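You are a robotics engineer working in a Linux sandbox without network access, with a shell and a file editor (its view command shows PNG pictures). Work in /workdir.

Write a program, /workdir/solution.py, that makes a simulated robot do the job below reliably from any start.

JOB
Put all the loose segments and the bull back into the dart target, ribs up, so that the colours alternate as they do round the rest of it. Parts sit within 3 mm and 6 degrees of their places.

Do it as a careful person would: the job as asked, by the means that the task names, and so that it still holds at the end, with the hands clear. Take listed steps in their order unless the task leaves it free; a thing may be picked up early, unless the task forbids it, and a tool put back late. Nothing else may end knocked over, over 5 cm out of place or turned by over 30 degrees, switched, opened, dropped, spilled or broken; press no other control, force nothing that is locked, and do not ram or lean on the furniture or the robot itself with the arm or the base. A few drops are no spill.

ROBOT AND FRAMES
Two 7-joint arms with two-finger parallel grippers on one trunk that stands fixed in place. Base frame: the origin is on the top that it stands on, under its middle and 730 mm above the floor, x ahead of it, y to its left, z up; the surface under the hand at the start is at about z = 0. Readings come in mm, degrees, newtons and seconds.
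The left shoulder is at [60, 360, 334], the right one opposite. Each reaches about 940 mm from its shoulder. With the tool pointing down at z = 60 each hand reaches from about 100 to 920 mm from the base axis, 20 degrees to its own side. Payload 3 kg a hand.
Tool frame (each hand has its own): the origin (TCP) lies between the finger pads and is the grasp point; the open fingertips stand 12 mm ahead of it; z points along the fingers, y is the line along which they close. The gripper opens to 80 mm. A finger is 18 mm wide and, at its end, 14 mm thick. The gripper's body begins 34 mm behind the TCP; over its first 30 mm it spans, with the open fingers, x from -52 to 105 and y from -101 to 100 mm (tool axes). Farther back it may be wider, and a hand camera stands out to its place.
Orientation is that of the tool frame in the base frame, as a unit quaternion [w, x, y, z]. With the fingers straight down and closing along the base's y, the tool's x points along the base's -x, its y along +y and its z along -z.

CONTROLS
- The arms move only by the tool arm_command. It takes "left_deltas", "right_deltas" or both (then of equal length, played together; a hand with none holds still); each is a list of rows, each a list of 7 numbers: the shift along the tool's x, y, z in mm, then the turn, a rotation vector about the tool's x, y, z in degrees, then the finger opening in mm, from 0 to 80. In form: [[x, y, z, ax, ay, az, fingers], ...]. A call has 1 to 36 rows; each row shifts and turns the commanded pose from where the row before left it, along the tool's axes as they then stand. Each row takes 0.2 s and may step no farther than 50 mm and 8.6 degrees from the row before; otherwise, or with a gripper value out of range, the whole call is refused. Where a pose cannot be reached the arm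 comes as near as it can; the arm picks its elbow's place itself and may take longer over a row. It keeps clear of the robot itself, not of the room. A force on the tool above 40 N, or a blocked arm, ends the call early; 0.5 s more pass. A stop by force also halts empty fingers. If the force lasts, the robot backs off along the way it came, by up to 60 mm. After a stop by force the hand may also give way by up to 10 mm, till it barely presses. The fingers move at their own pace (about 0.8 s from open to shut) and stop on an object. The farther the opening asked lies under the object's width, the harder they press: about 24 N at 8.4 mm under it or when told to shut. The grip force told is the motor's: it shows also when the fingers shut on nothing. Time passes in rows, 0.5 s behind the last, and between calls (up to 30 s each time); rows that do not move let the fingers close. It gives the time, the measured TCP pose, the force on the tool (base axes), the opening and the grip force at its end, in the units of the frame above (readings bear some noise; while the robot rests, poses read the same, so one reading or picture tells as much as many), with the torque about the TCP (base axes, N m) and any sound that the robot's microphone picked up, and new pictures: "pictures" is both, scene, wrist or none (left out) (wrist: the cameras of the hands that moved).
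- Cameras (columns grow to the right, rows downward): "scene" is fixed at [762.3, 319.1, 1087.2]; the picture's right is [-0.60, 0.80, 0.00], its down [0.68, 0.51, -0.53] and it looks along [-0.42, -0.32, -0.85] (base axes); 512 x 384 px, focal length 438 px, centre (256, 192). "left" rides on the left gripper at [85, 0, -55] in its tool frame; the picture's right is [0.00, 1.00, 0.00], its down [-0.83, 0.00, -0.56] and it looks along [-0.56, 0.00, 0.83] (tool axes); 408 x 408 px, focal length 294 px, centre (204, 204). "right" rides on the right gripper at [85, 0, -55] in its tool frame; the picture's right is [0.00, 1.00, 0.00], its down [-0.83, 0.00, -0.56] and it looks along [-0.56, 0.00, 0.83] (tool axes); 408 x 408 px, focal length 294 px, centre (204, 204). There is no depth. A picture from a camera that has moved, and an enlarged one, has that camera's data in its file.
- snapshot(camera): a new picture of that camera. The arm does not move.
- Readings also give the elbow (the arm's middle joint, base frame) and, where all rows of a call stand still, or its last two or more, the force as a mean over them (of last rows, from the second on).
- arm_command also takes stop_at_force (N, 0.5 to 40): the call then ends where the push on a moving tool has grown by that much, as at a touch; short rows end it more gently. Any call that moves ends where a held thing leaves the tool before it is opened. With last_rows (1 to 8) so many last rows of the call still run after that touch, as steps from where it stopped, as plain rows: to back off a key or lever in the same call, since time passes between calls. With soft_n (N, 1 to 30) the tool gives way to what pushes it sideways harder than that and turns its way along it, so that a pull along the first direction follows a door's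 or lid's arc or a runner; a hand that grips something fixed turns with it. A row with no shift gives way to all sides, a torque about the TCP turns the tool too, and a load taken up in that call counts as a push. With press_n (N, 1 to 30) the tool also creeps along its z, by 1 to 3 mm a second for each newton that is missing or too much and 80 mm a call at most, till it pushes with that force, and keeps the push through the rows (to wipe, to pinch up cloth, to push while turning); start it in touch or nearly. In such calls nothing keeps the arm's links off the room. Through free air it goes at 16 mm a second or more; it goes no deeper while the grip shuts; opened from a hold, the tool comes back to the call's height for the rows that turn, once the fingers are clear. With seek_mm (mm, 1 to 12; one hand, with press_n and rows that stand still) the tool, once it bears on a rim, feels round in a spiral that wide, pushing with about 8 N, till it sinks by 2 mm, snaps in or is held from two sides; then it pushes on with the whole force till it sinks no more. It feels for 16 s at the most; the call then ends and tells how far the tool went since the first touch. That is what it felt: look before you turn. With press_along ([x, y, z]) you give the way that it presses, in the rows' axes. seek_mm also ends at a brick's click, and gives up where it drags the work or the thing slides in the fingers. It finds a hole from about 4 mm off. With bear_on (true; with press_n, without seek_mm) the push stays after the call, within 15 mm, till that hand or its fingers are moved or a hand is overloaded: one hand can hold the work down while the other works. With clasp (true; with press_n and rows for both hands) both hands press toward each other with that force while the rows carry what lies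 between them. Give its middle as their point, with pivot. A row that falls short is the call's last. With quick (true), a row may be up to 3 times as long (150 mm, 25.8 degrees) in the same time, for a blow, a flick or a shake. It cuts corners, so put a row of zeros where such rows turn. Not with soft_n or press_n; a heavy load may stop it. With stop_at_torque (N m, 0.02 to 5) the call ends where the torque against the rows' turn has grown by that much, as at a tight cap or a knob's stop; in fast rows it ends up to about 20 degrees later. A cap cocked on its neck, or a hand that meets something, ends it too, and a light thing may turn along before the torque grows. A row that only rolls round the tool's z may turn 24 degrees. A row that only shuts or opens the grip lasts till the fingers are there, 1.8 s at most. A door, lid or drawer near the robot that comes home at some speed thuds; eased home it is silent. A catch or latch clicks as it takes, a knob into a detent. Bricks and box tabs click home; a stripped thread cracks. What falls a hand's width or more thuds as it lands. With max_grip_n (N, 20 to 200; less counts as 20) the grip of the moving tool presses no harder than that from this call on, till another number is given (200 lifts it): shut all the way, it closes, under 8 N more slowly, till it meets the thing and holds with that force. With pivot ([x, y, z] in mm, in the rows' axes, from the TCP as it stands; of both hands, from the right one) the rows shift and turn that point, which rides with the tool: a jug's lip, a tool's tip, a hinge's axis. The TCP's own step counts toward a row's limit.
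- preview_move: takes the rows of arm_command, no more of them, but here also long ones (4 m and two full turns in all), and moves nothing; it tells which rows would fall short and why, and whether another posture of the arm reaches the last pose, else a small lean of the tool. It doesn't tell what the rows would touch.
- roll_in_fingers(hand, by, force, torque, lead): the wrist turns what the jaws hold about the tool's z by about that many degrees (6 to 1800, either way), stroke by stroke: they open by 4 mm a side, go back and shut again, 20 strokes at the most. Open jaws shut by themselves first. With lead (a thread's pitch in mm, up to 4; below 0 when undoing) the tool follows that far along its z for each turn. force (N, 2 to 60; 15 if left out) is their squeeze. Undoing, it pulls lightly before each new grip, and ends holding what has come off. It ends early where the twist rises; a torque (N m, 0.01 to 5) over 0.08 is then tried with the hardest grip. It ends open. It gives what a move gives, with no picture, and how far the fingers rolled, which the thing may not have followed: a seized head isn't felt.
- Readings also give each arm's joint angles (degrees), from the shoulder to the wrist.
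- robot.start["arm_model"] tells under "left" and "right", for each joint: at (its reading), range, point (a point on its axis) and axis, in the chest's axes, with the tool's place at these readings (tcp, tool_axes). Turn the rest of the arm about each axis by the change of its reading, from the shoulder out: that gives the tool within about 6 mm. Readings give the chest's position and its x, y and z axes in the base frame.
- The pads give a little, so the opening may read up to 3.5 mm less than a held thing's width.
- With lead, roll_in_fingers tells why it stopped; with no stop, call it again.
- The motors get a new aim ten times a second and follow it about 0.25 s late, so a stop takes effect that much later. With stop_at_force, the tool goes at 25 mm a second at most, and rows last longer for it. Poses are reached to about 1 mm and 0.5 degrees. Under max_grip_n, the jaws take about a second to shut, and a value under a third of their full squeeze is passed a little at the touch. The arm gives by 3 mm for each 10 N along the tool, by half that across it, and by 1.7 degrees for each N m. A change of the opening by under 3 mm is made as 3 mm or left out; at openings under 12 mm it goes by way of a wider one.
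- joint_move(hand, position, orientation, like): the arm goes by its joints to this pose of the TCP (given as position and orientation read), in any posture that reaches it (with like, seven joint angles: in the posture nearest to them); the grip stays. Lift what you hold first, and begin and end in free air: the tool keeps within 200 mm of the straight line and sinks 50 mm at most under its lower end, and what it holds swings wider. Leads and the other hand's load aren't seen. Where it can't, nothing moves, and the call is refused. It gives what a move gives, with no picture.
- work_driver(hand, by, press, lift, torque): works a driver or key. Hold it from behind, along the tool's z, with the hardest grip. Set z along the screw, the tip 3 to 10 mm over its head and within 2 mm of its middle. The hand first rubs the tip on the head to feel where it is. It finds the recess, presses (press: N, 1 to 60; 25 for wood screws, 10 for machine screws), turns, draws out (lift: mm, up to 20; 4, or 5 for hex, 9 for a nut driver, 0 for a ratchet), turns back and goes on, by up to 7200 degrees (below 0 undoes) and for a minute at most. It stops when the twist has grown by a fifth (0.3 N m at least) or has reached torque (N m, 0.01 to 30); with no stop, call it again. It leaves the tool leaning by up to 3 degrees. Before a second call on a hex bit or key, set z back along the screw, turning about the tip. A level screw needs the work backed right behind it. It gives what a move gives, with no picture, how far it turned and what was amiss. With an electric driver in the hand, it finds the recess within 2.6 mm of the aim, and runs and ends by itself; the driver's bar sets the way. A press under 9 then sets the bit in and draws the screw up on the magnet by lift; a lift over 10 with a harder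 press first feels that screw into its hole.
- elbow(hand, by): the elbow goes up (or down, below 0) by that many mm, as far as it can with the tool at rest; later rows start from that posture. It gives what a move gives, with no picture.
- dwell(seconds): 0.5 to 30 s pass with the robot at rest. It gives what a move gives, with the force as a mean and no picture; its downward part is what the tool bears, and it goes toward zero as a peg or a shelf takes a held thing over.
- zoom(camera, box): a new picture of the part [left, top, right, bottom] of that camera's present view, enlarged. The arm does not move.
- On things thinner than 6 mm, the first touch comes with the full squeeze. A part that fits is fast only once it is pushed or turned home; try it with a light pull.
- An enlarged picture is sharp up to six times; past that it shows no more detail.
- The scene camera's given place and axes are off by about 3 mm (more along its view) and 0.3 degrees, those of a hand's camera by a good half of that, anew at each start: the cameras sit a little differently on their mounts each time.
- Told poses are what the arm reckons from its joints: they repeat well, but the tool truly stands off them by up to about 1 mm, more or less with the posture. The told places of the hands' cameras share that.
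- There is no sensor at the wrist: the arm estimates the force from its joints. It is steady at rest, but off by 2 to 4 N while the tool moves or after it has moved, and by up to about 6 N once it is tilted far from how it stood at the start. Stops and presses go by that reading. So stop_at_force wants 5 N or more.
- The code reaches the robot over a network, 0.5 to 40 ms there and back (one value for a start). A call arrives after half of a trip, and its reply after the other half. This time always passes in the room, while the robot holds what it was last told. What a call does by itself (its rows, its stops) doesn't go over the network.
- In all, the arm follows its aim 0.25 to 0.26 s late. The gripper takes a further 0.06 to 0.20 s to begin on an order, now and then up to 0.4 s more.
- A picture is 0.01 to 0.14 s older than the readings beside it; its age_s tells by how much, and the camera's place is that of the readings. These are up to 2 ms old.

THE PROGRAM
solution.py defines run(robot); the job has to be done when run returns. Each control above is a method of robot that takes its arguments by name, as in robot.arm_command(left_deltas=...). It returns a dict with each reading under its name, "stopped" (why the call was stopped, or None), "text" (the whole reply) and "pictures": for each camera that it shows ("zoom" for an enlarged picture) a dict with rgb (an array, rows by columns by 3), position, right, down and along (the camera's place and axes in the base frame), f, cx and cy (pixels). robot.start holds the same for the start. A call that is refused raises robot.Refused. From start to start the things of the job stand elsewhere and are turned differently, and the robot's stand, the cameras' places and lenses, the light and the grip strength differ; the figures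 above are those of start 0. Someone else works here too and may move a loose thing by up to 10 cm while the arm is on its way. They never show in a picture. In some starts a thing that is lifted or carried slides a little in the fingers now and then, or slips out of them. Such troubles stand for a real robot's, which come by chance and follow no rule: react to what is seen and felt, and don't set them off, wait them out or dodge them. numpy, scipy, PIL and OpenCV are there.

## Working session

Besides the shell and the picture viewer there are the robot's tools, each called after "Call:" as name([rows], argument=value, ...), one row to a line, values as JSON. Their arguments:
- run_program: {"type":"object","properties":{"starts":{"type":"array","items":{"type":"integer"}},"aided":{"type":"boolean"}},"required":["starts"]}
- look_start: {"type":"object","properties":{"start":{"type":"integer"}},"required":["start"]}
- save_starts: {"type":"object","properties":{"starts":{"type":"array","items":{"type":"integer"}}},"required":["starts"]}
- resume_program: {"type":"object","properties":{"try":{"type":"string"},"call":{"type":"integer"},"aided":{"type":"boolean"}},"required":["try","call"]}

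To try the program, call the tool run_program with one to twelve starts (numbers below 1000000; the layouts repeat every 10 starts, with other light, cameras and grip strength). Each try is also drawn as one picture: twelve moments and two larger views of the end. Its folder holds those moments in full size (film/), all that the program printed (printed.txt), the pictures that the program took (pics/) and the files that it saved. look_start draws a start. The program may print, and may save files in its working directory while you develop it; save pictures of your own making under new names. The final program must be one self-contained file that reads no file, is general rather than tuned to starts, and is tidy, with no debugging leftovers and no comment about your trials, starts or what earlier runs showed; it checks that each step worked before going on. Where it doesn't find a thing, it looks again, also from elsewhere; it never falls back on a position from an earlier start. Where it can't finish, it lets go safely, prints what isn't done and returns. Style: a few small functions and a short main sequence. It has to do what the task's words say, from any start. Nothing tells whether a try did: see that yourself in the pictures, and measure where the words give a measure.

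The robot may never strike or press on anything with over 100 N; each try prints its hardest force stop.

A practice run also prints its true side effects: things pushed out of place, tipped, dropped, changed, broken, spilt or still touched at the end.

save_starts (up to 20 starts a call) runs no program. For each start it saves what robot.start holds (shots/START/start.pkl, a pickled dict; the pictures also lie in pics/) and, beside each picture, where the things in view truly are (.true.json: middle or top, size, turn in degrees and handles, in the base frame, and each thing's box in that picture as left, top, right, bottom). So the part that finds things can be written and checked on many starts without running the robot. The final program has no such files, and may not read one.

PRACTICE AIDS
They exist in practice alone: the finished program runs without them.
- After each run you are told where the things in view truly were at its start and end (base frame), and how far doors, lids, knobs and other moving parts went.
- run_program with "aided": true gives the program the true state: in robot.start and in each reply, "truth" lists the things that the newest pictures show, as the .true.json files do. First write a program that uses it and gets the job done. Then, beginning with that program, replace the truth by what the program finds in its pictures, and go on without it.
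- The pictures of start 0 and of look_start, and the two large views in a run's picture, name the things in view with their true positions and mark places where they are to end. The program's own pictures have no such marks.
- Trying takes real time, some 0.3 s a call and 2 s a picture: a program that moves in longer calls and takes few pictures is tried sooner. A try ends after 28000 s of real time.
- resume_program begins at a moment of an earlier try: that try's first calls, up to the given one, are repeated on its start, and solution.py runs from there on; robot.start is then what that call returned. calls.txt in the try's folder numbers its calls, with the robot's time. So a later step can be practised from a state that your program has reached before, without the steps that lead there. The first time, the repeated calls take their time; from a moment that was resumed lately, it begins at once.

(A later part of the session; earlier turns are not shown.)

```bash
cd /workdir && cat dev/debug.py dev/digest.py dev/finals.py; python dev/digest.py 026 | head -150
```

```text
# ======== dev only
import pickle, time, builtins
np.set_printoptions(precision=1, suppress=True, linewidth=200)
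LOG, _calls, _state, _file = [], [0], {"t": 0, "carries": 0}, open("dev.txt", "w")
def say(*a, **k): builtins.print(*a, file=_file, flush=True, **k)
def print(*a): say("\n!!", *a); builtins.print(*a)
def _wrap(cls, name, after=None, before=None):
    f = getattr(cls, name)
    def g(self, *a, **k):
        if before: before(self, *a)
        r = f(self, *a, **k)
        if after: after(self, r, *a)
        return r
    setattr(cls, name, g)
def _6(p): return np.r_[p[:3, 3], turn_of(p)]
def _ln(t): return round(np.degrees(np.arcsin(np.clip(t[2, 0], -1, 1))))
_note = Arm.note
def note(self, reply):
    _note(self, reply); self.reply = reply; _calls[0] += reply is not self.robot.start; _state["t"] = reply["time"]
    s = reply.get("stopped")
    if time.time() - _T0 > CAP: raise SystemExit("dev wall cap")
    if s and not any(w in s for w in ("it sank and bears", "changed by as much")): say("\n    STOP", round(reply["time"]), "call", _calls[0], s[:170], self.pose[:3, 3], self.width)
    for line in reply.get("text", "").split("\n"):
        if "sound" in line.lower() or "thud" in line: say("\n    SOUND", line[:120])
Arm.note = note
_call, _cf = Arm.call, open("calls_dev.txt", "w")
def call(self, control, goal, **k):
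    try: return _call(self, control, goal, **k)
    finally:
        r = self.reply; builtins.print(_calls[0], round(r["time"], 1), self.name[0], control, {a: b for a, b in k.items() if a in ("stop_at_force", "seek_mm")}, "goal", _6(goal), "miss", (self.pose - goal)[:3, 3], round(norm(turn_of(inv(goal) @ self.pose)), 1), "q", self.q, "F", r[self.name + "_force"], "w", self.width, (r["stopped"] or "")[:70], file=_cf, flush=True)
Arm.call = call
_vi = View.__init__
def vi(self, picture):
    _calls[0] += 1; _vi(self, picture); self.n = len(LOG); LOG.append(dict(picture=picture, fits=[]))
View.__init__ = vi
def _things(j): return {k: [(t.shape.name, t.colour, t.pose.copy()) for t in getattr(j, k)] for k in ("things", "fixed", "filled", "cells")}
_wrap(Arm, "view", lambda a, v: LOG[v.n].update(arm=a.name, tool=a.pose, width=a.width, q=a.q, camera=v.camera))
_wrap(Job, "find_board", lambda j, r: (say("board", _6(j.board), len(j.cells)), LOG[0].update(board=j.board)))
_wrap(Job, "survey", lambda j, r, *a: (LOG[0].update(survey=_things(j), n=len(LOG)), say("survey", len(LOG), "views", len([t for t in j.things if t.shape is not BLOCK]), "parts", len([t for t in j.things if t.shape is BLOCK]), "blocks", [f"{t} {t.score:.2f}" for t in j.things if t.score < .35])))
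def _move(j, m):
    t, u = m.part.pose @ m.grasp.take, m.goal.pose @ m.grasp.put
    say(f"\n[v{len(LOG)} t{_state['t']:.0f} c{_calls[0]}] {m.part} {m.arm.name[0]} y{(heading(t) - heading(m.part.pose)) % 360:.0f} l{_ln(t)}>{_ln(u)} w{m.grasp.width:.0f}/{m.grasp.opening:.0f} c{m.cost:.1f} ->", m.goal.pose[:2, 3], "RELAY" * int(m.goal.pose[2, 3] < 3), end='')
_wrap(Job, "approach", before=_move)
_wrap(Job, "search", before=lambda j, p: say("\n  search", p, "c", _calls[0], "v", len(LOG), end=''))
def _inspected(j, r, p, point): LOG[-1].update(inspect=dict(_state.pop("locate", {}), colour=p.colour, shape=p.shape.name, point=point, known=_state["known"])); say("\n   inspect", point, r, "v", len(LOG), p.middle if r else "", "x,z", p.pose[:3, 0] * 10, p.pose[:3, 2] * 10, end='')
_wrap(Job, "inspect", _inspected, lambda j, p, point: _state.update(known=_things(j)))
_locate, _refit, _fit = locate, refit, fit
def locate(views, *a):
    r = _locate(views, *a); _state["locate"] = dict(views=[v.n for v in views], pose=r[0], score=r[1]); say(f"\n   locate {len(views)} views {r[1]:.2f}", end=''); return r
def refit(view, part):
    was, _state["found"] = part.pose, []; r = _refit(view, part); LOG[view.n]["refit"] = (part.shape.name, part.colour, was, part.pose)
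    say(" refit", _6(inv(was) @ part.pose)[[0, 1, 5]], " ".join(f"{f:.2f}"[1:] for f in np.reshape(_state["found"], (-1, 2)).max(1)), end=''); return r
def fit(view, edges, pose, spread, reach, signed=False):
    r = _fit(view, edges, pose, spread, reach, signed)
    if spread[-1] == 8 and spread[0] == 3: _state["found"].append(r[1])
    elif signed and spread[0] == 5 and reach == 6:
        LOG[view.n]["fits"].append((getattr(edges, "__self__", None) and edges.__self__.name, pose, r[0], r[1]))
        say(" |", "B" if signed else "P", _6(inv(pose) @ r[0])[:3 if signed else 6], round(r[1], 2), end='')
    return r
_in_hand = in_hand
def in_hand(view, image, shape, tool, held):
    r = _in_hand(view, image, shape, tool, held); LOG[view.n]["held"] = (shape.name, held, r); d = _6(inv(held) @ r)
    say(" | P" + " SLID" * int(norm(d[:3]) > 3 or norm(d[3:5]) > 4), d, end=''); return r
def _touched(a, r, goal): _state["goal"] = goal; say(f" T{(a.pose - goal)[2, 3]:.1f}", end='')
_wrap(Arm, "touch", _touched)
_wrap(Job, "pick", lambda j, r, m: say(f" w{m.arm.width:.1f}", end=''))
_wrap(Arm, "seek", lambda a, r: say(" SEEK", (a.pose - _state["goal"])[:3, 3], end=''))
def _drop(arm, q, pose=None):
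    if len(arm.load) and sys._getframe(2).f_code.co_name == "insert":
        _state["carries"] += 1
        if _state["carries"] in DROPS:
            rng = np.random.default_rng(_state["carries"] + int(abs(arm.pose[0, 3]) * 10))
            share = rng.uniform(*DROPS[_state["carries"]])
            stops = [arm.q] + arm.route(q); k = share * (len(stops) - 1); i = min(int(k), len(stops) - 2)
            mid = stops[i] + (k - i) * (stops[i + 1] - stops[i]); load, arm.load = arm.load, arm.load[:0]
            _travel(arm, mid)
            goal = shift(*rng.normal(0, 12, 2), 0) @ arm.aim @ turn(z=rng.normal(0, 5))
            say("\n  INJECTED DROP at", arm.pose[:3, 3], "c", _calls[0]); arm.slide(goal, arm.width + 16); arm.grip(0); arm.load = load
            raise Trouble("the part slipped out")
import sys
_travel = Arm.travel
_wrap(Arm, "travel", before=_drop)
_run = run
def run(robot):
    t = time.time(); snap = robot.snapshot
    def snapshot(**k):
        r = snap(**k); TRUTH[len(LOG)] = r.get("truth"); return r
    robot.snapshot = snapshot
    try: _run(robot)
    finally: LOG[0]["truth"] = TRUTH; pickle.dump(LOG, open("log.pkl", "wb")); say("\nwall", round(time.time() - t), "cpu", round(time.process_time()), "robot", round(_state["t"]))
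TRUTH, DROPS, _T0, CAP = {}, {}, time.time(), 1500
import sys,re,glob
for d in sorted(sum([glob.glob(f'runs/{a}*') for a in sys.argv[1:]],[])):
    try: t=open(d+'/dev.txt').read()
    except: continue
    L=t.split('\n'); print('==',d[5:],L[1][:110] if len(L)>1 else '','| moves',t.count('\n[v'),'seeks',t.count('SEEK'),'|',L[-2] if len(L)>1 else '')
    for i,l in enumerate(L[2:-2],2):
        nxt=L[i+1]
        if not l.startswith('[v') and l.strip() or 'SLID' in l or l.count('SEEK')>1 or nxt.startswith(('!!','    STOP','  search')) and l.strip():
            l=re.sub(r'\s+',' ',l); l=re.sub(r' \| B \[[^\]]*\]','',l); l=re.sub(r'\| P \[[^\]]*\] ','',l); print('  ',l[:250])
exec(open('dev/common.py').read())
ims=[]
for d in sorted(sum([glob.glob(f'runs/{a}*') for a in sys.argv[1:]],[])):
    LOG=load(d[5:]); v=view_of(LOG[-1]); im=crop(v,bright(v),LOG[0]['board'][:3,3]+[0,0,22],235,380)
    cv2.putText(im,d[9:],(4,16),0,.55,(255,0,255),2); ims.append(im)
sheet(ims,4)
== 026_start30 survey 10 views 18 parts 4 blocks [] | moves 21 seeks 6 | wall 503 cpu 77 robot 839
   [v44 t466 c321] green bull ring at 570, -536 r y225 l0>0 w42/54 c0.8 -> [ 398.2 -189.7] refit [-0.1 -0.5 1.4] .79 T0.3 w40.3 0.78 T12.5 SEEK [ 3. -0.7 11.9] 0.73 T13.1
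    STOP 522 call 347 stopped in row 3 (right hand): the force on the tool passed its limit at 40 N (the readings are from after the stop); the commanded pose is now the measured one [ 399.8 -189.6 36.9] 40.0
    SEEK [-1.2 0.4 -1. ]
    STOP 522 call 348 stopped in row 1 (right hand): the force on the tool passed its limit at 40 N (the readings are from after the stop); the commanded pose is now the measured one [ 399.5 -189.5 36.9] 44.1
    T6.3
== 026_start31 survey 10 views 18 parts 4 blocks [] | moves 24 seeks 8 | wall 632 cpu 112 robot 1010
   [v13 t90 c62] yellow wide segment at 317, -578 r y270 l-21>-21 w24/36 c2.1 -> [214.3 -71.2] refit [ 0.8 -1.4 0.4] .94 .32 .36 .39 T0.6 w22.9 | P SLID [-0.2 -0.4 -6.5 -0.4 0.3 0.9] 0.69 T12.5 SEEK [-0.9 -1.6 1.9] T5.6
   [v38 t457 c291] green bull ring at 206, -703 r y135 l13>13 w42/54 c1.3 -> [ 349.3 -140. ] refit [0.9 0.8 2.5] .85 T0.2 w40.1 | P SLID [-0.1 0. -5.1 0. -0.5 -0.1] 0.71 T0.6 T6.0
   [v55 t725 c450] red bull plug at 251, 257 r y180 l13>13 w16/28 c1.2 -> [ 349.3 -140. ] refit [-0.5 1.7 1. ] .94 T0.4 w14.5 | P SLID [-0.7 1.3 -5.4 1.4 0.1 0.2] 0.67 T0.3 T6.3
== 026_start32 survey 10 views 18 parts 4 blocks ['black wide segment at 531, -463 0.34'] | moves 24 seeks 6 | wall 600 cpu 95 robot 992
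   [v32 t326 c225] red long ring segment at 457, 60 l y0 l0>0 w20/32 c0.0 -> [ 215.2 -160.9] refit [ 0.6 -1. 0.9] .78 .13 .35 .20 T0.2 w19.1 | P SLID [-0.5 -0. -3.7 0.2 0.1 0.5] 0.79 T-0.0 T6.3
   [v42 t463 c315] red long ring segment at 551, 97 l y180 l0>0 w20/32 c0.4 -> [ 233.4 -275.6] refit [0. 0. 0.] .08 .02 .08 .02
    search red long ring segment at 551, 97 c 324 v 43
    locate 5 views 0.97
    inspect [507.3 183.1 22. ] True v 49 [507.2 185.8 13. ] x,z [-8.7 -4.9 0. ] [ 0. 0. 10.]
   [v52 t538 c360] green bull ring at 463, -545 r y90 l0>0 w42/54 c0.7 -> [ 400.9 -190.2] refit [0.6 0.4 2.1] .86 T0.5 w39.8 | P SLID [-0.2 0.9 -5.7 0.7 0.2 -0.1] 0.73 T0.4 T6.7
== 026_start33 survey 10 views 19 parts 4 blocks ['black narrow segment at 149, -29 0.28'] | moves 22 seeks 5 | wall 604 cpu 103 robot 929
== 026_start34 survey 10 views 18 parts 4 blocks [] | moves 24 seeks 8 | wall 617 cpu 107 robot 980
   [v22 t211 c137] black narrow segment at 359, -544 r y90 l26>26 w24/36 c3.7 -> [ 323.9 -178.8] refit [0. 0. 0.] .04 .02 .09 .01
    search black narrow segment at 359, -544 c 144 v 23
    locate 5 views 0.95
    inspect [ 311.6 -512.9 22. ] True v 29 [ 318.2 -515.6 13. ] x,z [-8.6 5. 0. ] [ 0. 0. 10.]
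== 026_start35 survey 10 views 18 parts 4 blocks [] | moves 32 seeks 9 | wall 903 cpu 243 robot 1355
   [v13 t88 c59] yellow narrow segment at 466, 468 l y270 l26>26 w24/36 c2.7 -> [273.4 146.8] refit [ 0. 0. -0.] .13 .11 .19 .12
    search yellow narrow segment at 466, 468 c 66 v 14
    locate 5 views 0.92
    inspect [538.9 409.4 22. ] True v 20 [540.7 415.8 13. ] x,z [ 1.4 -9.9 0. ] [ 0. 0. 10.]
   [v39 t404 c240] green bull ring at 254, -254 l y90 l-13>-13 w42/54 c1.3 -> [349. 158.8] refit [ 0. 0.9 -2.5] .85 T-0.8 w40.2 | P SLID [-0.2 0.8 -3.6 0.1 0.2 -0.3] 0.65 T13.0 SEEK [ 0.6 -2.3 12.9] 0.64 T13.2 SEEK [-0.9 -0.1 -0.8] T6.3
   [v51 t633 c360] red short ring segment at 460, -186 r y90 l0>0 w8/20 c0.0 -> [235.4 176.8] refit [-1.1 1.5 0.9] .87 .27 .52 .22 T-0.4
   !! red short ring segment at 458, -186: the fingers don't hold the part
    search red short ring segment at 458, -186 c 374 v 52
    locate 5 views 0.92
    inspect [ 458.8 -187. 22. ] True v 58 [ 458.3 -186.7 13. ] x,z [4.9 8.7 0. ] [ 0. 0. 10.]
   [v58 t680 c389] red short ring segment at 459, -186 r y270 l0>0 w8/20 c0.2 -> [235.4 176.8] refit [-0.5 0.3 0.1] .83 .35 .55 .31 T0.4 w7.2 | P SLID [-0.2 -0.9 -3.2 0.1 0.2 1.6] 0.65 T11.9 SEEK [ 0.2 -2. -1.3] T7.3
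   [v72 t917 c525] black wide segment at -19, -215 r y270 l42>42 w53/67 c10.5 -> [ 455.8 -186.5] RELAY
   !! black wide segment at -19, -215: the right arm finds no clear way
    search black wide segment at -19, -215 c 527 v 72
    locate 2 views 0.98
    inspect [ -18.8 -214.7 22. ] True v 75 [ -20.2 -216.6 13. ] x,z [8.4 5.4 0. ] [ 0. 0. 10.]
   [v75 t944 c538] black wide segment at -20, -216 r y252 l53>54 w41/56 c19.2 -> [ 455.8 -186.5] RELAY refit [-0.5 0.2 0.2] .98 .33 .30 .31 T-0.1 w39.2
   !! black wide segment at -20, -216: the right arm finds no clear way
    T4.0
    search black wide segment at -20, -215 c 550 v 76
    locate 2 views 0.98
    inspect [ -16.1 -215.7 22. ] True v 79 [ -17.2 -217.6 13. ] x,z [8.9 4.5 0. ] [ 0. 0. 10.]
   [v80 t1046 c589] black wide segment at 456, -187 r y0 l0>0 w8/20 c0.0 -> [214. 90.] refit [-0. 0. 0.] .26 .36 .44 .32
    search black wide segment at 456, -187 c 597 v 81
    locate 5 views 0.93
    inspect [ 453.8 -184.3 22. ] True v 87 [ 454.5 -181.5 13. ] x,z [-5.7 -8.2 0. ] [ 0. 0. 10.]
   [v95 t1232 c695] green long ring segment at 447, -170 r y180 l-13>-13 w20/32 c2.1 -> [181.4 244.1] refit [-0.9 -1.9 0.8] .69 .15 .43 .24 T0.2 w19.2 | P SLID [ 0.6 0.2 -3.3 0.6 0.2 -1.7] 0.77 T13.6 SEEK [-2.1 1.2 -0.3] T6.6
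== 026_start37 survey 10 views 18 parts 4 blocks [] | moves 27 seeks 2 | wall 688 cpu 136 robot 1071
   [v19 t176 c109] black narrow segment at 315, -571 r y90 l26>26 w24/36 c5.6 -> [ 273.6 -179.5] refit [ 0. 0. -0.] .01 .15 .01 .05
    search black narrow segment at 315, -571 c 116 v 20
    locate 5 views 0.94
    inspect [ 303.6 -630.9 22. ] True v 26 [ 310.3 -635.9 13. ] x,z [-7.4 6.8 0. ] [ 0. 0. 10.]
== 026_start38 survey 10 views 18 parts 4 blocks [] | moves 27 seeks 10 | wall 754 cpu 154 robot 1240
   [v10 t59 c38] black wide segment at 464, -384 r y90 l13>13 w24/36 c1.6 -> [248.9 -70. ] refit [-0.1 -1.1 0.8] .89 .27 .31 .33 T-0.5 w23.2 0.67 T10.4 SEEK [0.4 3.1 5. ] | P SLID [-0.3 5.6 3.3 12.4 0.3 0.5] 0.65 T0.7 T5.7
   [v27 t273 c174] black narrow segment at 285, 401 r y90 l13>13 w24/36 c2.3 -> [323. -81.2] refit [1.3 1.5 0.2] .79 .09 .27 .08 T0.7 w23.2 | P SLID [-0.1 -0.2 -4.8 -0.8 0.3 0.1] 0.77 T10.6 SEEK [-0.7 5.7 4.7] | P SLID [ 0.6 5.7 1. 6.2 0.3 -0.4] 0.74 T7
   !! black narrow segment at 323, -81: the part isn't home
    search black narrow segment at 323, -81 c 211 v 31
    locate 5 views 0.66
    inspect [334.6 -83. 22. ] True v 37 [336. -77.3 28.2] x,z [-10. 0.8 -0.4] [0.2 6.2 7.8]
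   [v37 t376 c231] black narrow segment at 324, -84 r y91 l32>-6 w24/37 c8.1 -> [413.8 203.4] RELAY T-0.1 T0.2 w23.5 T1.4
    search black narrow segment at 414, 203 c 242 v 37
    locate 5 views 0.87
    inspect [415.5 202.4 22. ] True v 43 [423.7 197.9 13. ] x,z [-8.6 5. 0. ] [ 0. 0. 10.]
   [v83 t1100 c641] red short ring segment at 424, 199 l y270 l0>0 w8/20 c0.3 -> [285. -75.4] refit [-2.4 -0.3 0.2] .84 .15 .55 .19 T0.6 w7.2 | P [-0.3 0.9 -1.6 -0. 0.1 0.6]
    STOP 1119 call 652 stopped (left hand): the held thing left the tool; the commanded pose is now the measured one [409.9 130.4 78.8] 0.0
   !! red short ring segment at 422, 200: the part slipped out
    search red short ring segment at 410, 131 c 654 v 85
    locate 5 views 0.94
    inspect [419.6 184.9 22. ] True v 91 [420.1 186.7 13. ] x,z [ 8.8 -4.7 0. ] [ 0. 0. 10.]
   [v91 t1141 c669] red short ring segment at 421, 186 r y90 l0>0 w8/20 c1.3 -> [285. -75.4] refit [0.9 0.5 1.1] .66 .23 .53 .27 T-0.6 w7.2 | P [-0.2 -2.1 -0.5 0.4 0.5 -0.4]
    STOP 1167 call 682 stopped (right hand): the held thing left the tool; the commanded pose is now the measured one [412.9 164.8 79.4] 0.0
   !! red short ring segment at 422, 186: the part slipped out
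    search red short ring segment at 413, 165 c 684 v 93
    locate 5 views 0.93
    inspect [419.7 187.5 22. ] True v 99 [420.2 188.7 13. ] x,z [ 6.7 -7.4 0. ] [ 0. 0. 10.]
   [v99 t1196 c701] red short ring segment at 421, 188 l y270 l0>0 w8/20 c0.3 -> [285. -75.4] refit [ 0.1 -0.4 -0. ] .85 .26 .54 .26 T0.7 w7.2 | P SLID [ 0. -0.1 -3.5 -0.4 0. -0.1] 0.67 T0.4 T5.7
== 026_start39 survey 10 views 18 parts 4 blocks [] | moves 24 seeks 5 | wall 552 cpu 87 robot 939
   [v17 t131 c91] yellow wide segment at 144, 17 l y270 l-21>-21 w24/36 c4.8 -> [ 250.1 -213.1] refit [-0.1 -1.1 -0.1] .81 .35 .37 .44 T1.2 w23.1 0.6 T12.7 SEEK [ 0. -6.1 6.6] | P SLID [ -0.4 -7.2 1.1 -16.9 0.8 -0.9] 0.64 T12.9
    STOP 190 call 116 stopped in row 3 (left hand): the force on the tool passed its limit at 40 N (the readings are from after the stop); the commanded pose is now the measured one [ 249.3 -211.4 41.2] 23.1
    SEEK [ 0.1 -1. 0.4] T6.6
== 026_start46 survey 10 views 18 parts 4 blocks [] | moves 25 seeks 6 | wall 685 cpu 147 robot 1024
   [v65 t834 c529] red short ring segment at 173, -341 l y177 l-30>-30 w20/41 c26.5 -> [499.2 87.3] RELAY
   !! red short ring segment at 173, -341: joint_move was refused: it found no way there; nothing moved
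    search red short ring segment at 173, -341 c 534 v 65
    locate 3 views 0.92
    inspect [ 176.6 -340.1 22. ] True v 69 [ 176.1 -340.6 13. ] x,z [-9.7 2.4 0. ] [ 0. 0. 10.]
   [v69 t872 c548] red short ring segment at 176, -341 l y165 l-30>-30 w20/27 c39.2 -> [499.2 87.3] RELAY
   !! red short ring segment at 176, -341: joint_move was refused: it found no way there; nothing moved
    search red short ring segment at 176, -341 c 556 v 69
    locate 3 views 0.93
    inspect [ 176.7 -339.9 22. ] True v 73 [ 175.9 -340.7 13. ] x,z [-9.7 2.6 0. ] [ 0. 0. 10.]
```

```bash
cd /workdir && grep -h SEEK runs/026_*/dev.txt | sed -E 's/\s+/ /g; s/refit \[[^]]*\]( \.[0-9]+)*//' | cut -c1-330
```

```text
[v22 t188 c131] black narrow segment at 362, -595 r y90 l-13>-13 w24/36 c4.4 -> [ 322.7 -177.6]  T0.3 w23.2 | P [-0.5 -2.2 -0.6 -0.4 0.1 -0.4] | P [-0.1 -0.1 -0.2 -0.3 0.4 -0. ] | B [ 2.2 -1. 1.4] 0.75 T11.8 SEEK [-0.1 2.6 -1.5] T5.8
[v44 t466 c321] green bull ring at 570, -536 r y225 l0>0 w42/54 c0.8 -> [ 398.2 -189.7]  T0.3 w40.3 | P [ 1.1 1.1 -1. -0.8 0.6 0. ] | P [-0. 0.1 0.3 2.3 -2.1 -0. ] | B [ 2.9 -0.6 1.1] 0.78 T12.5 SEEK [ 3. -0.7 11.9] | P [ 1. 0.8 0.7 1.6 -1.7 -0. ] | B [ 2.1 -0.7 0.8] 0.73 T13.1
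 SEEK [-1.2 0.4 -1. ]
[v48 t529 c354] green short ring segment at 527, -620 r y90 l13>13 w8/20 c2.2 -> [ 295.8 -137.3]  T-0.2 w7.0 | P [ 0.3 -0.3 -0.9 0.1 -0.2 -0.4] | P [-0.1 0.1 -0.4 -0.2 -0.3 -0.2] | B [ 1.9 -1.1 1.3] 0.75 T11.3 SEEK [ 0.3 1.2 -2.8] T6.3
[v57 t630 c426] red bull plug at 386, 219 r y315 l0>0 w16/28 c0.8 -> [ 398.2 -189.7]  T0.5 w14.8 | P [-1.3 1.2 -1. 0.6 0.8 -0. ] | P [ 0.1 -0.2 0.5 0.6 0.1 0.1] | B [ 2.6 -0.8 1.2] 0.69 T12.6 SEEK [-0.6 0.1 -1.4] T6.4
[v65 t783 c509] red short ring segment at 529, 66 l y90 l0>0 w8/20 c0.0 -> [ 295.7 -241.8]  T-0.3 w7.0 | P [-0.2 -1. -0.3 0. 0.2 -0.2] | P [-0.1 0.2 -0. 0.2 0.1 -0.3] | B [ 1.6 -0.6 0.4] 0.66 T12.9 SEEK [-0.3 0.7 -1.1] T6.4
[v13 t90 c62] yellow wide segment at 317, -578 r y270 l-21>-21 w24/36 c2.1 -> [214.3 -71.2]  T0.6 w22.9 | P [ 0.1 2. -0.2 1.9 0.2 0.3] | P SLID [-0.2 -0.4 -6.5 -0.4 0.3 0.9] | B [1.1 0.5 0.3] 0.69 T12.5 SEEK [-0.9 -1.6 1.9] T5.6
[v19 t179 c112] yellow narrow segment at 351, 289 r y270 l-13>-13 w24/36 c1.8 -> [ 281.1 -105.3]  T-0.3 w23.0 | P [-0.3 0.6 0.3 0.2 -0.4 -0.3] | P [ 0.1 -0.3 -0.2 -0.7 0.5 0.4] | B [1. 0.1 0.5] 0.75 T13.7 SEEK [-0. -0.7 -0.5] T5.6
[v23 t259 c156] black narrow segment at 375, 145 l y90 l0>0 w24/36 c0.7 -> [ 281.1 -174.7]  T0.5 w23.0 | P [-0.3 -1. -0.9 -1.1 -0. -0.3] | P [ 0.1 -0. -0. -0.4 0.4 -0.5] | B [ 1.1 -0.6 1.1] 0.77 T12.6 SEEK [-1.2 0.9 -1.4] T6.1
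[v26 t303 c184] black narrow segment at 67, 200 r y270 l-21>-21 w24/36 c5.8 -> [ 273.7 -128. ]  T-0.2 w22.9 | P [-0.5 2.1 -0.1 -0.4 0.3 0.1] | P [ 0. -0. -0.2 -0.1 0.3 0.2] | B [0.9 0.3 0.4] 0.76 T13.5 SEEK [-0.9 -0.8 -0.6] T5.8
[v32 t383 c238] green long ring segment at 329, -434 l y90 l-21>-21 w8/20 c6.6 -> [ 163.6 -169.4]  T1.1 w7.0 | P [ 0.1 -1.1 -1.5 -0. 0. -0.7] | P [ 0.1 0.2 -0.2 0. -0.2 -0.7] | B [ 1.4 -1. 1. ] 0.67 T13.2 SEEK [-0.7 0.8 -1. ] T6.2
[v41 t495 c315] green short ring segment at 496, -574 r y270 l-13>-13 w8/20 c1.9 -> [246.8 -87.8]  T-0.7 w7.0 | P [-0.1 1.2 -0.2 -0.2 0.1 1.1] | P [ 0.1 -0.7 0.3 -0.3 0. 0.5] | B [ 1. -0. 0.4] 0.64 T12.4 SEEK [-0.8 -0.2 -0.6] T6.1
[v45 t576 c356] red short ring segment at 375, 145 l y270 l0>0 w8/20 c0.7 -> [ 235.7 -122. ]  T0.7 w7.0 | P [-0.3 0.8 -1.6 0. 0.2 1.2] | P [-0. -0.6 0.3 -0.5 0.2 1.1] | B [1. 0. 0.7] 0.69 T9.0 SEEK [ 0.1 -0.9 -1.4] T6.5
[v52 t683 c423] red short ring segment at 465, 200 l y90 l0>0 w8/20 c0.0 -> [ 246.8 -192.2]  T0.1 w7.0 | P [-0.2 -1.1 -0.4 0.3 0.2 -0.8] | P [-0.4 0.5 0.3 0.1 -0.1 -2.1] | B [ 1.4 -1. 1.3] 0.71 T12.8 SEEK [-0.3 1.4 -1.3] T6.2
[v13 t94 c65] yellow wide segment at 326, -641 r y270 l-21>-21 w24/36 c2.1 -> [ 265.9 -121.5]  T0.6 w23.0 | P [-0. 2.2 -0.3 1.5 0.2 0.3] | P [-0.2 -0.6 0. 0.1 0.2 0.4] | B [1. 1.7 1. ] 0.67 T12.6 SEEK [-0.1 -1. -0.8] T6.0
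[v58 t602 c408] green short ring segment at 396, 211 l y90 l0>0 w8/20 c1.4 -> [ 287.3 -208.2]  T0.5 w6.9 | P [-0.2 -1.7 -0.5 0.2 0.3 -0.8] | P [-0.5 0.2 -0.3 -0.2 0.4 -1.4] | B [-0.5 -0.6 1.2] 0.65 T10.9 SEEK [ 0.1 0.5 -1.2] T6.2
[v62 t693 c454] red short ring segment at 551, 97 l y270 l0>0 w8/20 c0.0 -> [ 287.3 -172.2]  T0.0 w7.1 | P [ 0.1 1.6 -0.9 -0.1 0. 0.7] | P [-0. -0.2 -0.1 -0.4 -0.3 0.4] | B [-0.5 1.2 0.9] 0.67 T12.1 SEEK [-0.9 -1.8 -1.7] T6.3
[v66 t797 c506] red short ring segment at 309, 88 l y90 l0>0 w8/20 c1.0 -> [ 298.5 -242.4]  T0.3 w7.1 | P [-0.1 -1.8 -0.6 0.2 0. -0.9] | P [-0.3 0.5 0.3 0.1 -0.1 -0.9] | B [-0.5 -0.3 0.9] 0.67 T2.7 SEEK [-0.4 1.6 -0.7] T6.3
[v69 t841 c534] red bull plug at 589, 251 l y0 l0>0 w16/28 c0.0 -> [ 400.9 -190.2]  T0.5 w14.7 | P [-1.8 -0.3 -1.2 -0.3 3. -0. ] | P [ 0.5 0. 0.7 0.1 -0. 0. ] | B [-0.1 -0.3 1.1] 0.7 T12.8 SEEK [-1.5 0.3 -0.8] T6.3
[v73 t931 c580] black wide segment at 549, 96 l y180 l0>0 w8/20 c0.0 -> [ 265.9 -259. ]  T0.0 w6.9 | P [ 0.7 0. 0.3 -0.1 -0. 0. ] | P [ 0.1 0.2 -1. -0. 0.9 0.4] | B [0.2 0.6 0.9] 0.7 T12.7 SEEK [-1.4 -1. -1.5] T6.4
[v25 t243 c159] yellow narrow segment at 202, 192 r y270 l-13>-13 w24/36 c1.8 -> [ 281. -105.6]  T-0.8 w23.2 | P [-0.3 0.6 -0.1 -0. 0.2 0.4] | P [ 0.2 -1. 0.2 -0.5 0.6 0.5] | B [1.6 0.8 0.8] 0.74 T13.1 SEEK [-0.7 -0.6 -1. ] T5.7
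[v31 t308 c205] green long ring segment at 290, 143 r y180 l0>0 w20/32 c2.6 -> [181.6 -55.1]  T-0.5 w19.2 | P [ 0.4 -0.1 0.8 0.1 -0.5 0. ] | P [-0.3 0.1 -0.1 0. -0.1 -0.4] | B [ 1.8 -0.4 0.3] 0.78 T12.5 SEEK [-1.7 0.4 -0.6] T6.3
[v40 t441 c285] green short ring segment at 451, -509 r y270 l-13>-13 w8/20 c2.6 -> [246.7 -88.2]  T-0.6 w7.2 | P [-0.3 0.6 0.1 0.1 0.4 1. ] | P [ 0.2 -0.6 -0. 0.2 0.3 0.5] | B [1.6 0.8 1. ] 0.65 T12.6 SEEK [-0.3 -0.8 -1.2] T6.3
[v49 t546 c358] red bull plug at 410, 87 l y225 l0>0 w16/28 c0.0 -> [ 349.2 -140.3]  T0.2 w15.0 | P [ 2. 1.6 -1.1 0.4 -0.7 0. ] | P [ 0.4 0.2 -0.3 0.3 -0.7 0. ] | B [ 0.3 -0.2 1.2] 0.65 T11.4 SEEK [ 2.8 0.3 -2.7] T6.5
[v65 t871 c537] red short ring segment at 401, 132 l y90 l0>0 w8/20 c0.2 -> [ 246.8 -192.6]  T0.0 w7.2 | P [-0.3 -0.4 0.6 -0.1 -0.1 -1.1] | P [-0.4 0.6 -0.2 0.3 -0.1 -1.4] | B [ 1.5 -0.7 1.3] 0.6 T13.1 SEEK [ 0.7 0.3 -0.9] T6.4
[v13 t91 c63] yellow wide segment at 323, -657 r y270 l-21>-21 w24/36 c2.3 -> [ 264.6 -121.9]  T0.2 w22.9 | P [-0. 0.9 0.6 0.6 0. 0.5] | P [-0.3 -0.4 0.1 0.6 0.3 0.2] | B [1. 0.8 1.5] 0.66 T12.9 SEEK [ 0.1 -0.5 -0.6] T6.3
[v19 t173 c114] yellow narrow segment at 426, 263 l y270 l0>0 w24/36 c0.8 -> [ 331.4 -156. ]  T0.7 w22.9 | P [-0.2 1.3 -1.5 0.5 -0.1 0.3] | P [ 0.1 -1. 0.6 0.7 0.8 0.5] | B [1.6 1.7 0.9] 0.73 T12.2 SEEK [-0.5 -0.6 -0.9] T6.2
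[v36 t353 c226] red long ring segment at 486, 166 l y180 l0>0 w20/32 c0.4 -> [ 231.8 -275.9]  T-0.0 w19.0 | P [ 1.1 0. 0.4 -0.1 -0.4 0.2] | P [ 0. -0. -1. -0.1 -0. -0.1] | B [1.9 1.6 0.9] 0.77 T12.2 SEEK [-0.7 -0. -1.4] T5.9
[v45 t466 c299] green short ring segment at 544, -658 r y90 l13>13 w8/20 c2.1 -> [ 297.1 -138.5]  T0.4 w7.0 | P [-0. -0.2 -0.8 0.2 0. 0.1] | P [ 0. 0.2 -0.2 -0.3 0. 0.3] | B [ 0.5 -0.4 1.8] 0.71 T11.1 SEEK [-0.2 1. -2.7] T6.8
[v48 t504 c323] red short ring segment at 311, -438 r y90 l-21>-21 w8/20 c9.0 -> [ 285.9 -172.7]  T0.3 w7.0 | P [-0.2 -1.5 1.2 -2.6 -0.2 -0.6] | P [ 0.3 -0.1 -0.4 -0. 0.4 -0.3] | B [ 0.5 -0.5 0.8] 0.56 T13.4 SEEK [0.5 1.4 0.5] T6.8
[v57 t601 c396] red bull plug at 236, 330 r y360 l-13>-13 w16/28 c1.4 -> [ 399.5 -190.9]  T0.7 w14.8 | P [-1.5 0.4 0.1 0.2 -0.6 0. ] | P [ 0.7 -0.4 0.5 -0. -0. 0. ] | B [1.3 0.4 1.7] 0.66 T12.9 SEEK [-0.8 -0.7 -0.9] T6.9
[v69 t847 c533] black narrow segment at 339, 86 l y270 l0>0 w24/36 c0.5 -> [ 331.2 -225.5]  T0.1 w22.9 | P [-0.4 1.6 -0.7 -0.2 -0.1 0. ] | P [-0. 0.3 -0.2 0.4 0.2 0.2] | B [0.9 1.8 0.8] 0.58 T12.4 SEEK [ 0.4 -1.6 -1.9] T6.0
[v73 t924 c580] green long ring segment at 350, 83 l y180 l0>0 w20/32 c0.4 -> [ 213.7 -220. ]  T-0.2 w19.0 | P [ 0.8 0.1 0.6 -0. -0.3 -0. ] | P [ 0.2 -0.1 -0.5 -0. -0.2 0.7] | B [2.1 1.1 1. ] 0.65 T12.8 SEEK [-0.7 0.3 -1. ] T6.1
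[v23 t178 c99] black narrow segment at 350, -219 l y90 l-21>-21 w24/36 c2.2 -> [280.8 124.1]  T1.0 w23.2 | P [-0.5 -2. -1.6 0.8 -0.1 -0.7] | P [ 0.3 -0. -0.1 0.2 0.6 -0.2] | B [1.4 0. 1. ] 0.71 T12.8 SEEK [-0.8 2.3 -1.9] T5.7
[v36 t360 c213] red long ring segment at 341, -215 r y90 l-13>-13 w8/20 c2.2 -> [163.3 188.2]  T-0.8 w7.2 | P [-0.5 -1.5 -0.3 0.3 0.7 -0.6] | P [-0.3 -0.2 -0.2 -0.2 0.5 -0.4] | B [-0.3 -0.7 1.7] 0.71 T12.4 SEEK [ 0.9 1.4 -0.3] T7.5
[v39 t404 c240] green bull ring at 254, -254 l y90 l-13>-13 w42/54 c1.3 -> [349. 158.8]  T-0.8 w40.2 | P [ 0.1 -0.7 0.4 1. -0.1 0. ] | P SLID [-0.2 0.8 -3.6 0.1 0.2 -0.3] | B [1.6 0.3 0.9] 0.65 T13.0 SEEK [ 0.6 -2.3 12.9] | P [ 0.1 -0.1 0.2 0. -0.2 0.2] | B [1.3 0.8 1. ] 0.64 T13.2 SEEK [-0.9 -0.1 -0.8] T6.3
[v43 t478 c273] green short ring segment at 462, -186 r y90 l0>0 w8/20 c0.0 -> [246.5 211. ]  T0.4 w7.2 | P [ 0. -1.6 -0.6 0.1 0.1 -0.1] | P [-0.4 0.3 -2.2 -0.2 0.3 -0.9] | B [-0.4 -0.3 1.5] 0.72 T12.2 SEEK [ 0.7 1.4 -1.6] T7.0
[v58 t680 c389] red short ring segment at 459, -186 r y270 l0>0 w8/20 c0.2 -> [235.4 176.8]  T0.4 w7.2 | P [-0. 1.7 -0.6 0.1 0.1 0.3] | P SLID [-0.2 -0.9 -3.2 0.1 0.2 1.6] | B [0.4 1.4 1.6] 0.65 T11.9 SEEK [ 0.2 -2. -1.3] T7.3
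[v87 t1082 c612] black wide segment at 454, -182 r y0 l0>0 w8/20 c0.0 -> [214. 90.]  T0.3 w7.2 | P [-1.1 0.1 -0.1 0.2 -0.1 -0.4] | P [ 0.3 -0. 0.1 -0.1 -0.4 0.1] | B [-1.3 -0.1 1.4] 0.62 T12.9 SEEK [ 0.9 0.3 -0.8] T7.1
[v95 t1232 c695] green long ring segment at 447, -170 r y180 l-13>-13 w20/32 c2.1 -> [181.4 244.1]  T0.2 w19.2 | P [ 0.3 -0.2 1. -0.2 -0.5 -0.1] | P SLID [ 0.6 0.2 -3.3 0.6 0.2 -1.7] | B [0.6 0.5 2. ] 0.77 T13.6 SEEK [-2.1 1.2 -0.3] T6.6
[v99 t1308 c734] red short ring segment at 447, -170 r y90 l0>0 w8/20 c0.0 -> [246.5 106.6]  T-0.4 w7.4 | P [-0.3 -0.2 -1.1 0. 0.4 0.3] | P [-0.1 0.5 0.3 -0.1 0. -0.8] | B [ 0.2 -0.4 1.8] 0.68 T12.4 SEEK [-1.2 1. -1.7] T7.0
[v38 t333 c221] green long ring segment at 252, 55 l y180 l-21>-21 w20/32 c2.8 -> [ 163.5 -221. ]  T0.3 w19.2 | P [ 0.7 0.1 -0.2 0.1 0.2 0.2] | P [ 0.2 0. -0.4 -0.2 0.4 0. ] | B [2.5 1.4 0.6] 0.87 T13.5 SEEK [-1.8 -0.4 -0.6] T5.4
[v60 t694 c435] black wide segment at 444, 81 l y180 l0>0 w8/20 c0.5 -> [ 214.2 -260.3]  T-0.1 w7.2 | P [ 0.5 0.1 -0.3 0.2 0.1 0.1] | P [ 0.6 0.1 -0.8 -0.1 -0.7 -0.1] | B [2.1 1.8 0.5] 0.78 T12.5 SEEK [-1.6 -0.9 -1.4] T6.2
[v10 t59 c38] black wide segment at 464, -384 r y90 l13>13 w24/36 c1.6 -> [248.9 -70. ]  T-0.5 w23.2 | P [-0. -2.2 -0.9 0.4 0.1 -0.2] | P [-0.4 0.5 0.2 -0.2 -0.1 -0.1] | B [1.9 1.3 1.7] 0.67 T10.4 SEEK [0.4 3.1 5. ] | P SLID [-0.3 5.6 3.3 12.4 0.3 0.5] | B [2. 0.8 1.7] 0.65 T0.7 T5.7
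[v24 t228 c146] black narrow segment at 295, -422 l y270 l-21>-21 w24/36 c2.0 -> [ 330.7 -127.9]  T-0.2 w23.2 | P [-0.4 2.8 -0.5 1.9 -0.2 -0. ] | P [ 0. 0.3 -0.4 0.3 0.4 0.5] | B [ 1.7 3.3 -0.3] 0.73 T12.4 SEEK [ 0.8 -3.1 0.8] T5.7
[v27 t273 c174] black narrow segment at 285, 401 r y90 l13>13 w24/36 c2.3 -> [323. -81.2]  T0.7 w23.2 | P [-0.6 -0.1 -1. 0.1 -0.2 -0.1] | P SLID [-0.1 -0.2 -4.8 -0.8 0.3 0.1] | B [1.9 1.2 1.3] 0.77 T10.6 SEEK [-0.7 5.7 4.7] | P SLID [ 0.6 5.7 1. 6.2 0.3 -0.4] | B [1.7 1.2 1.7] 0.74 T7.8 SEEK [-0.8 6.1 2. ] T11.8
[v55 t581 c358] green long ring segment at 238, -355 l y270 l-13>-13 w8/20 c1.7 -> [ 213.2 -123.3]  T1.2 w7.2 | P [-0.3 2.4 -0.6 3.1 0.2 1. ] | P [ 0. -0.1 -0.1 -0. 0.1 0.7] | B [ 2.2 3.7 -0.2] 0.66 T2.0 SEEK [-2.7 -0.8 0.2] T6.0
[v58 t635 c389] green bull ring at 480, -472 r y315 l0>0 w42/54 c0.0 -> [398.7 -92.7]  T0.4 w41.0 | P [-1.4 1.5 -1.2 -0.8 -0.7 0. ] | P [ 0.2 -0.3 0.5 2.1 2.2 0.1] | B [2.8 2.4 0.9] 0.72 T12.5 SEEK [-1. 0.1 -1.7] T6.2
[v61 t685 c416] green short ring segment at 432, -578 r y90 l0>0 w8/20 c0.4 -> [295.9 -41.2]  T0.7 w7.2 | P [-0.3 -0.7 -0.2 0.1 0.1 -0.9] | P [-0.3 -0. -0.6 0.3 0.3 -0.4] | B [1.1 1. 1.4] 0.67 T12.4 SEEK [ 0.9 1.3 -1.5] T6.0
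[v64 t722 c440] green short ring segment at 413, 285 l y270 l0>0 w8/20 c1.5 -> [ 285.2 -111.4]  T0.5 w7.2 | P [-0.2 2.5 -0.9 2.8 0.1 0.3] | P [ 0. -0.3 0.1 -0.1 0.2 0.5] | B [1.9 3.5 0.1] 0.67 T12.6 SEEK [ 0.4 -1. -0.5] T5.8
[v71 t855 c510] red bull plug at 540, 177 l y135 l0>0 w16/28 c0.0 -> [398.7 -92.7]  T0.3 w15.0 | P [ 0.5 -0.6 -1.2 -1.1 -0.9 -0. ] | P [ 0.3 -0.2 0. -0.5 -0.5 -0. ] | B [1.7 3.8 0.2] 0.67 T12.8 SEEK [ 0.5 -3.2 0.4] T5.9
[v79 t1021 c598] red long ring segment at 424, 199 l y180 l0>0 w20/32 c0.3 -> [212.8 -64.5]  T-0.1 w19.2 | P [ 1.2 0.1 0.3 -0.2 -0.8 -0.1] | P [ 0.1 -0.1 -0.5 0.1 -0.1 -0.1] | B [ 2.4 2.4 -0.8] 0.73 T13.4 SEEK [-0.3 0.4 -0.6] T6.0
[v17 t131 c91] yellow wide segment at 144, 17 l y270 l-21>-21 w24/36 c4.8 -> [ 250.1 -213.1]  T1.2 w23.1 | P [ 0. 1. -0.6 1.8 0.7 0.7] | P [-0.6 -0.6 -0.3 -1.3 -0.1 0.2] | B [-0.3 -0.8 1.5] 0.6 T12.7 SEEK [ 0. -6.1 6.6] | P SLID [ -0.4 -7.2 1.1 -16.9 0.8 -0.9] | B [-0.2 -0.9 1.7] 0.64 T12.9
 SEEK [ 0.1 -1. 0.4] T6.6
[v31 t324 c207] black narrow segment at 145, 17 l y90 l-21>-21 w24/36 c2.4 -> [ 331.6 -224.1]  T0.4 w23.1 | P [-0.1 -2.5 -0.2 -2.4 0.1 -0.5] | P [-0. 0.1 -0.3 0.4 -0. -0.4] | B [ 0.3 -2.2 1.3] 0.7 T14.3 SEEK [-1.7 1.1 -1.4] T6.3
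[v48 t583 c363] green bull ring at 554, -529 r y270 l0>0 w42/54 c0.8 -> [ 399.7 -189.4]  T0.7 w40.4 | P [-0. 0.9 -1.9 1.3 0.1 -0.1] | P [-0.1 -0.3 0.4 0.5 0.2 0.1] | B [ 0. -0. 0.4] 0.76 T12.8 SEEK [ 0.4 -0.6 -1.4] T6.0
[v57 t703 c440] red short ring segment at 281, 54 l y270 l0>0 w8/20 c0.8 -> [ 297.3 -241.6]  T0.8 w7.2 | P [-0.2 0.6 -0.4 -0.1 -0.2 1. ] | P [-0.1 0. -0. 0.1 0.2 0.6] | B [-0.3 -0.2 1.2] 0.67 T13.5 SEEK [ 0.7 -1.3 -0.6] T6.9
[v29 t296 c201] black narrow segment at 511, 93 l y90 l0>0 w24/36 c0.0 -> [ 329.2 -224.7]  T0.9 w23.4 | P [-0.4 -1.3 -0.6 -0.2 -0.5 0.4] | P [-0. -0.3 -0.5 -0.7 0.3 -0.4] | B [ 2.9 -0.8 0.7] 0.78 T13.0 SEEK [-1.1 0.3 -1.3] T6.1
[v39 t437 c286] green long ring segment at 499, 87 l y180 l0>0 w20/32 c0.1 -> [ 211.7 -219.3]  T0.0 w19.2 | P [ 1.3 0.1 0.6 0. -3.2 -0.1] | P [-0. -0. -0.2 0. -0. 0.3] | B [ 3.2 -0.4 0.4] 0.82 T13.1 SEEK [-0.8 0.6 -0.4] T6.2
[v46 t557 c362] green bull ring at 640, -467 r y135 l0>0 w42/54 c0.8 -> [ 397.4 -190.1]  T0.0 w40.3 | P [ 0.7 -0.7 -0.6 2.1 2.2 0.1] | P [ 0.8 -1. -0.5 -2. -1.9 0.1] | B [ 1.2 -1.1 0.5] 0.7 T12.6 SEEK [ 0.8 1.3 -1.8] T5.8
[v49 t598 c389] green short ring segment at 489, -568 r y90 l13>13 w8/20 c2.1 -> [ 295. -137.7]  T-0.3 w7.4 | P [-0.2 -0.4 -2.1 -0.1 0.1 0.1] | P [ 0.1 0.1 -0.3 -0.2 -0. 0.4] | B [ 1.5 -1.6 0.5] 0.75 T10.6 SEEK [ 0.9 2.1 -1.9] T6.0
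[v55 t663 c437] red short ring segment at 120, 72 r y270 l-21>-21 w8/20 c4.8 -> [ 283.9 -171.9]  T-0.6 w7.4 | P [-0. 2.8 0.2 2.4 -0.1 0.9] | P [ 0.1 0.1 -0.8 -0.2 0.1 0.3] | B [ 2.2 -0.4 0.7] 0.53 T12.2 SEEK [ 0. -2. -1.4] T6.0
[v58 t719 c463] red bull plug at 238, 43 r y180 l0>0 w16/28 c0.8 -> [ 397.4 -190.1]  T0.3 w15.0 | P [ 2.3 0. -1.2 0.1 -3.3 0. ] | P [-0.1 -0. -0.3 -0. 3.2 0. ] | B [ 1.1 -1.2 0.5] 0.68 T12.0 SEEK [ 2.5 2.2 -2.3] T5.9
```

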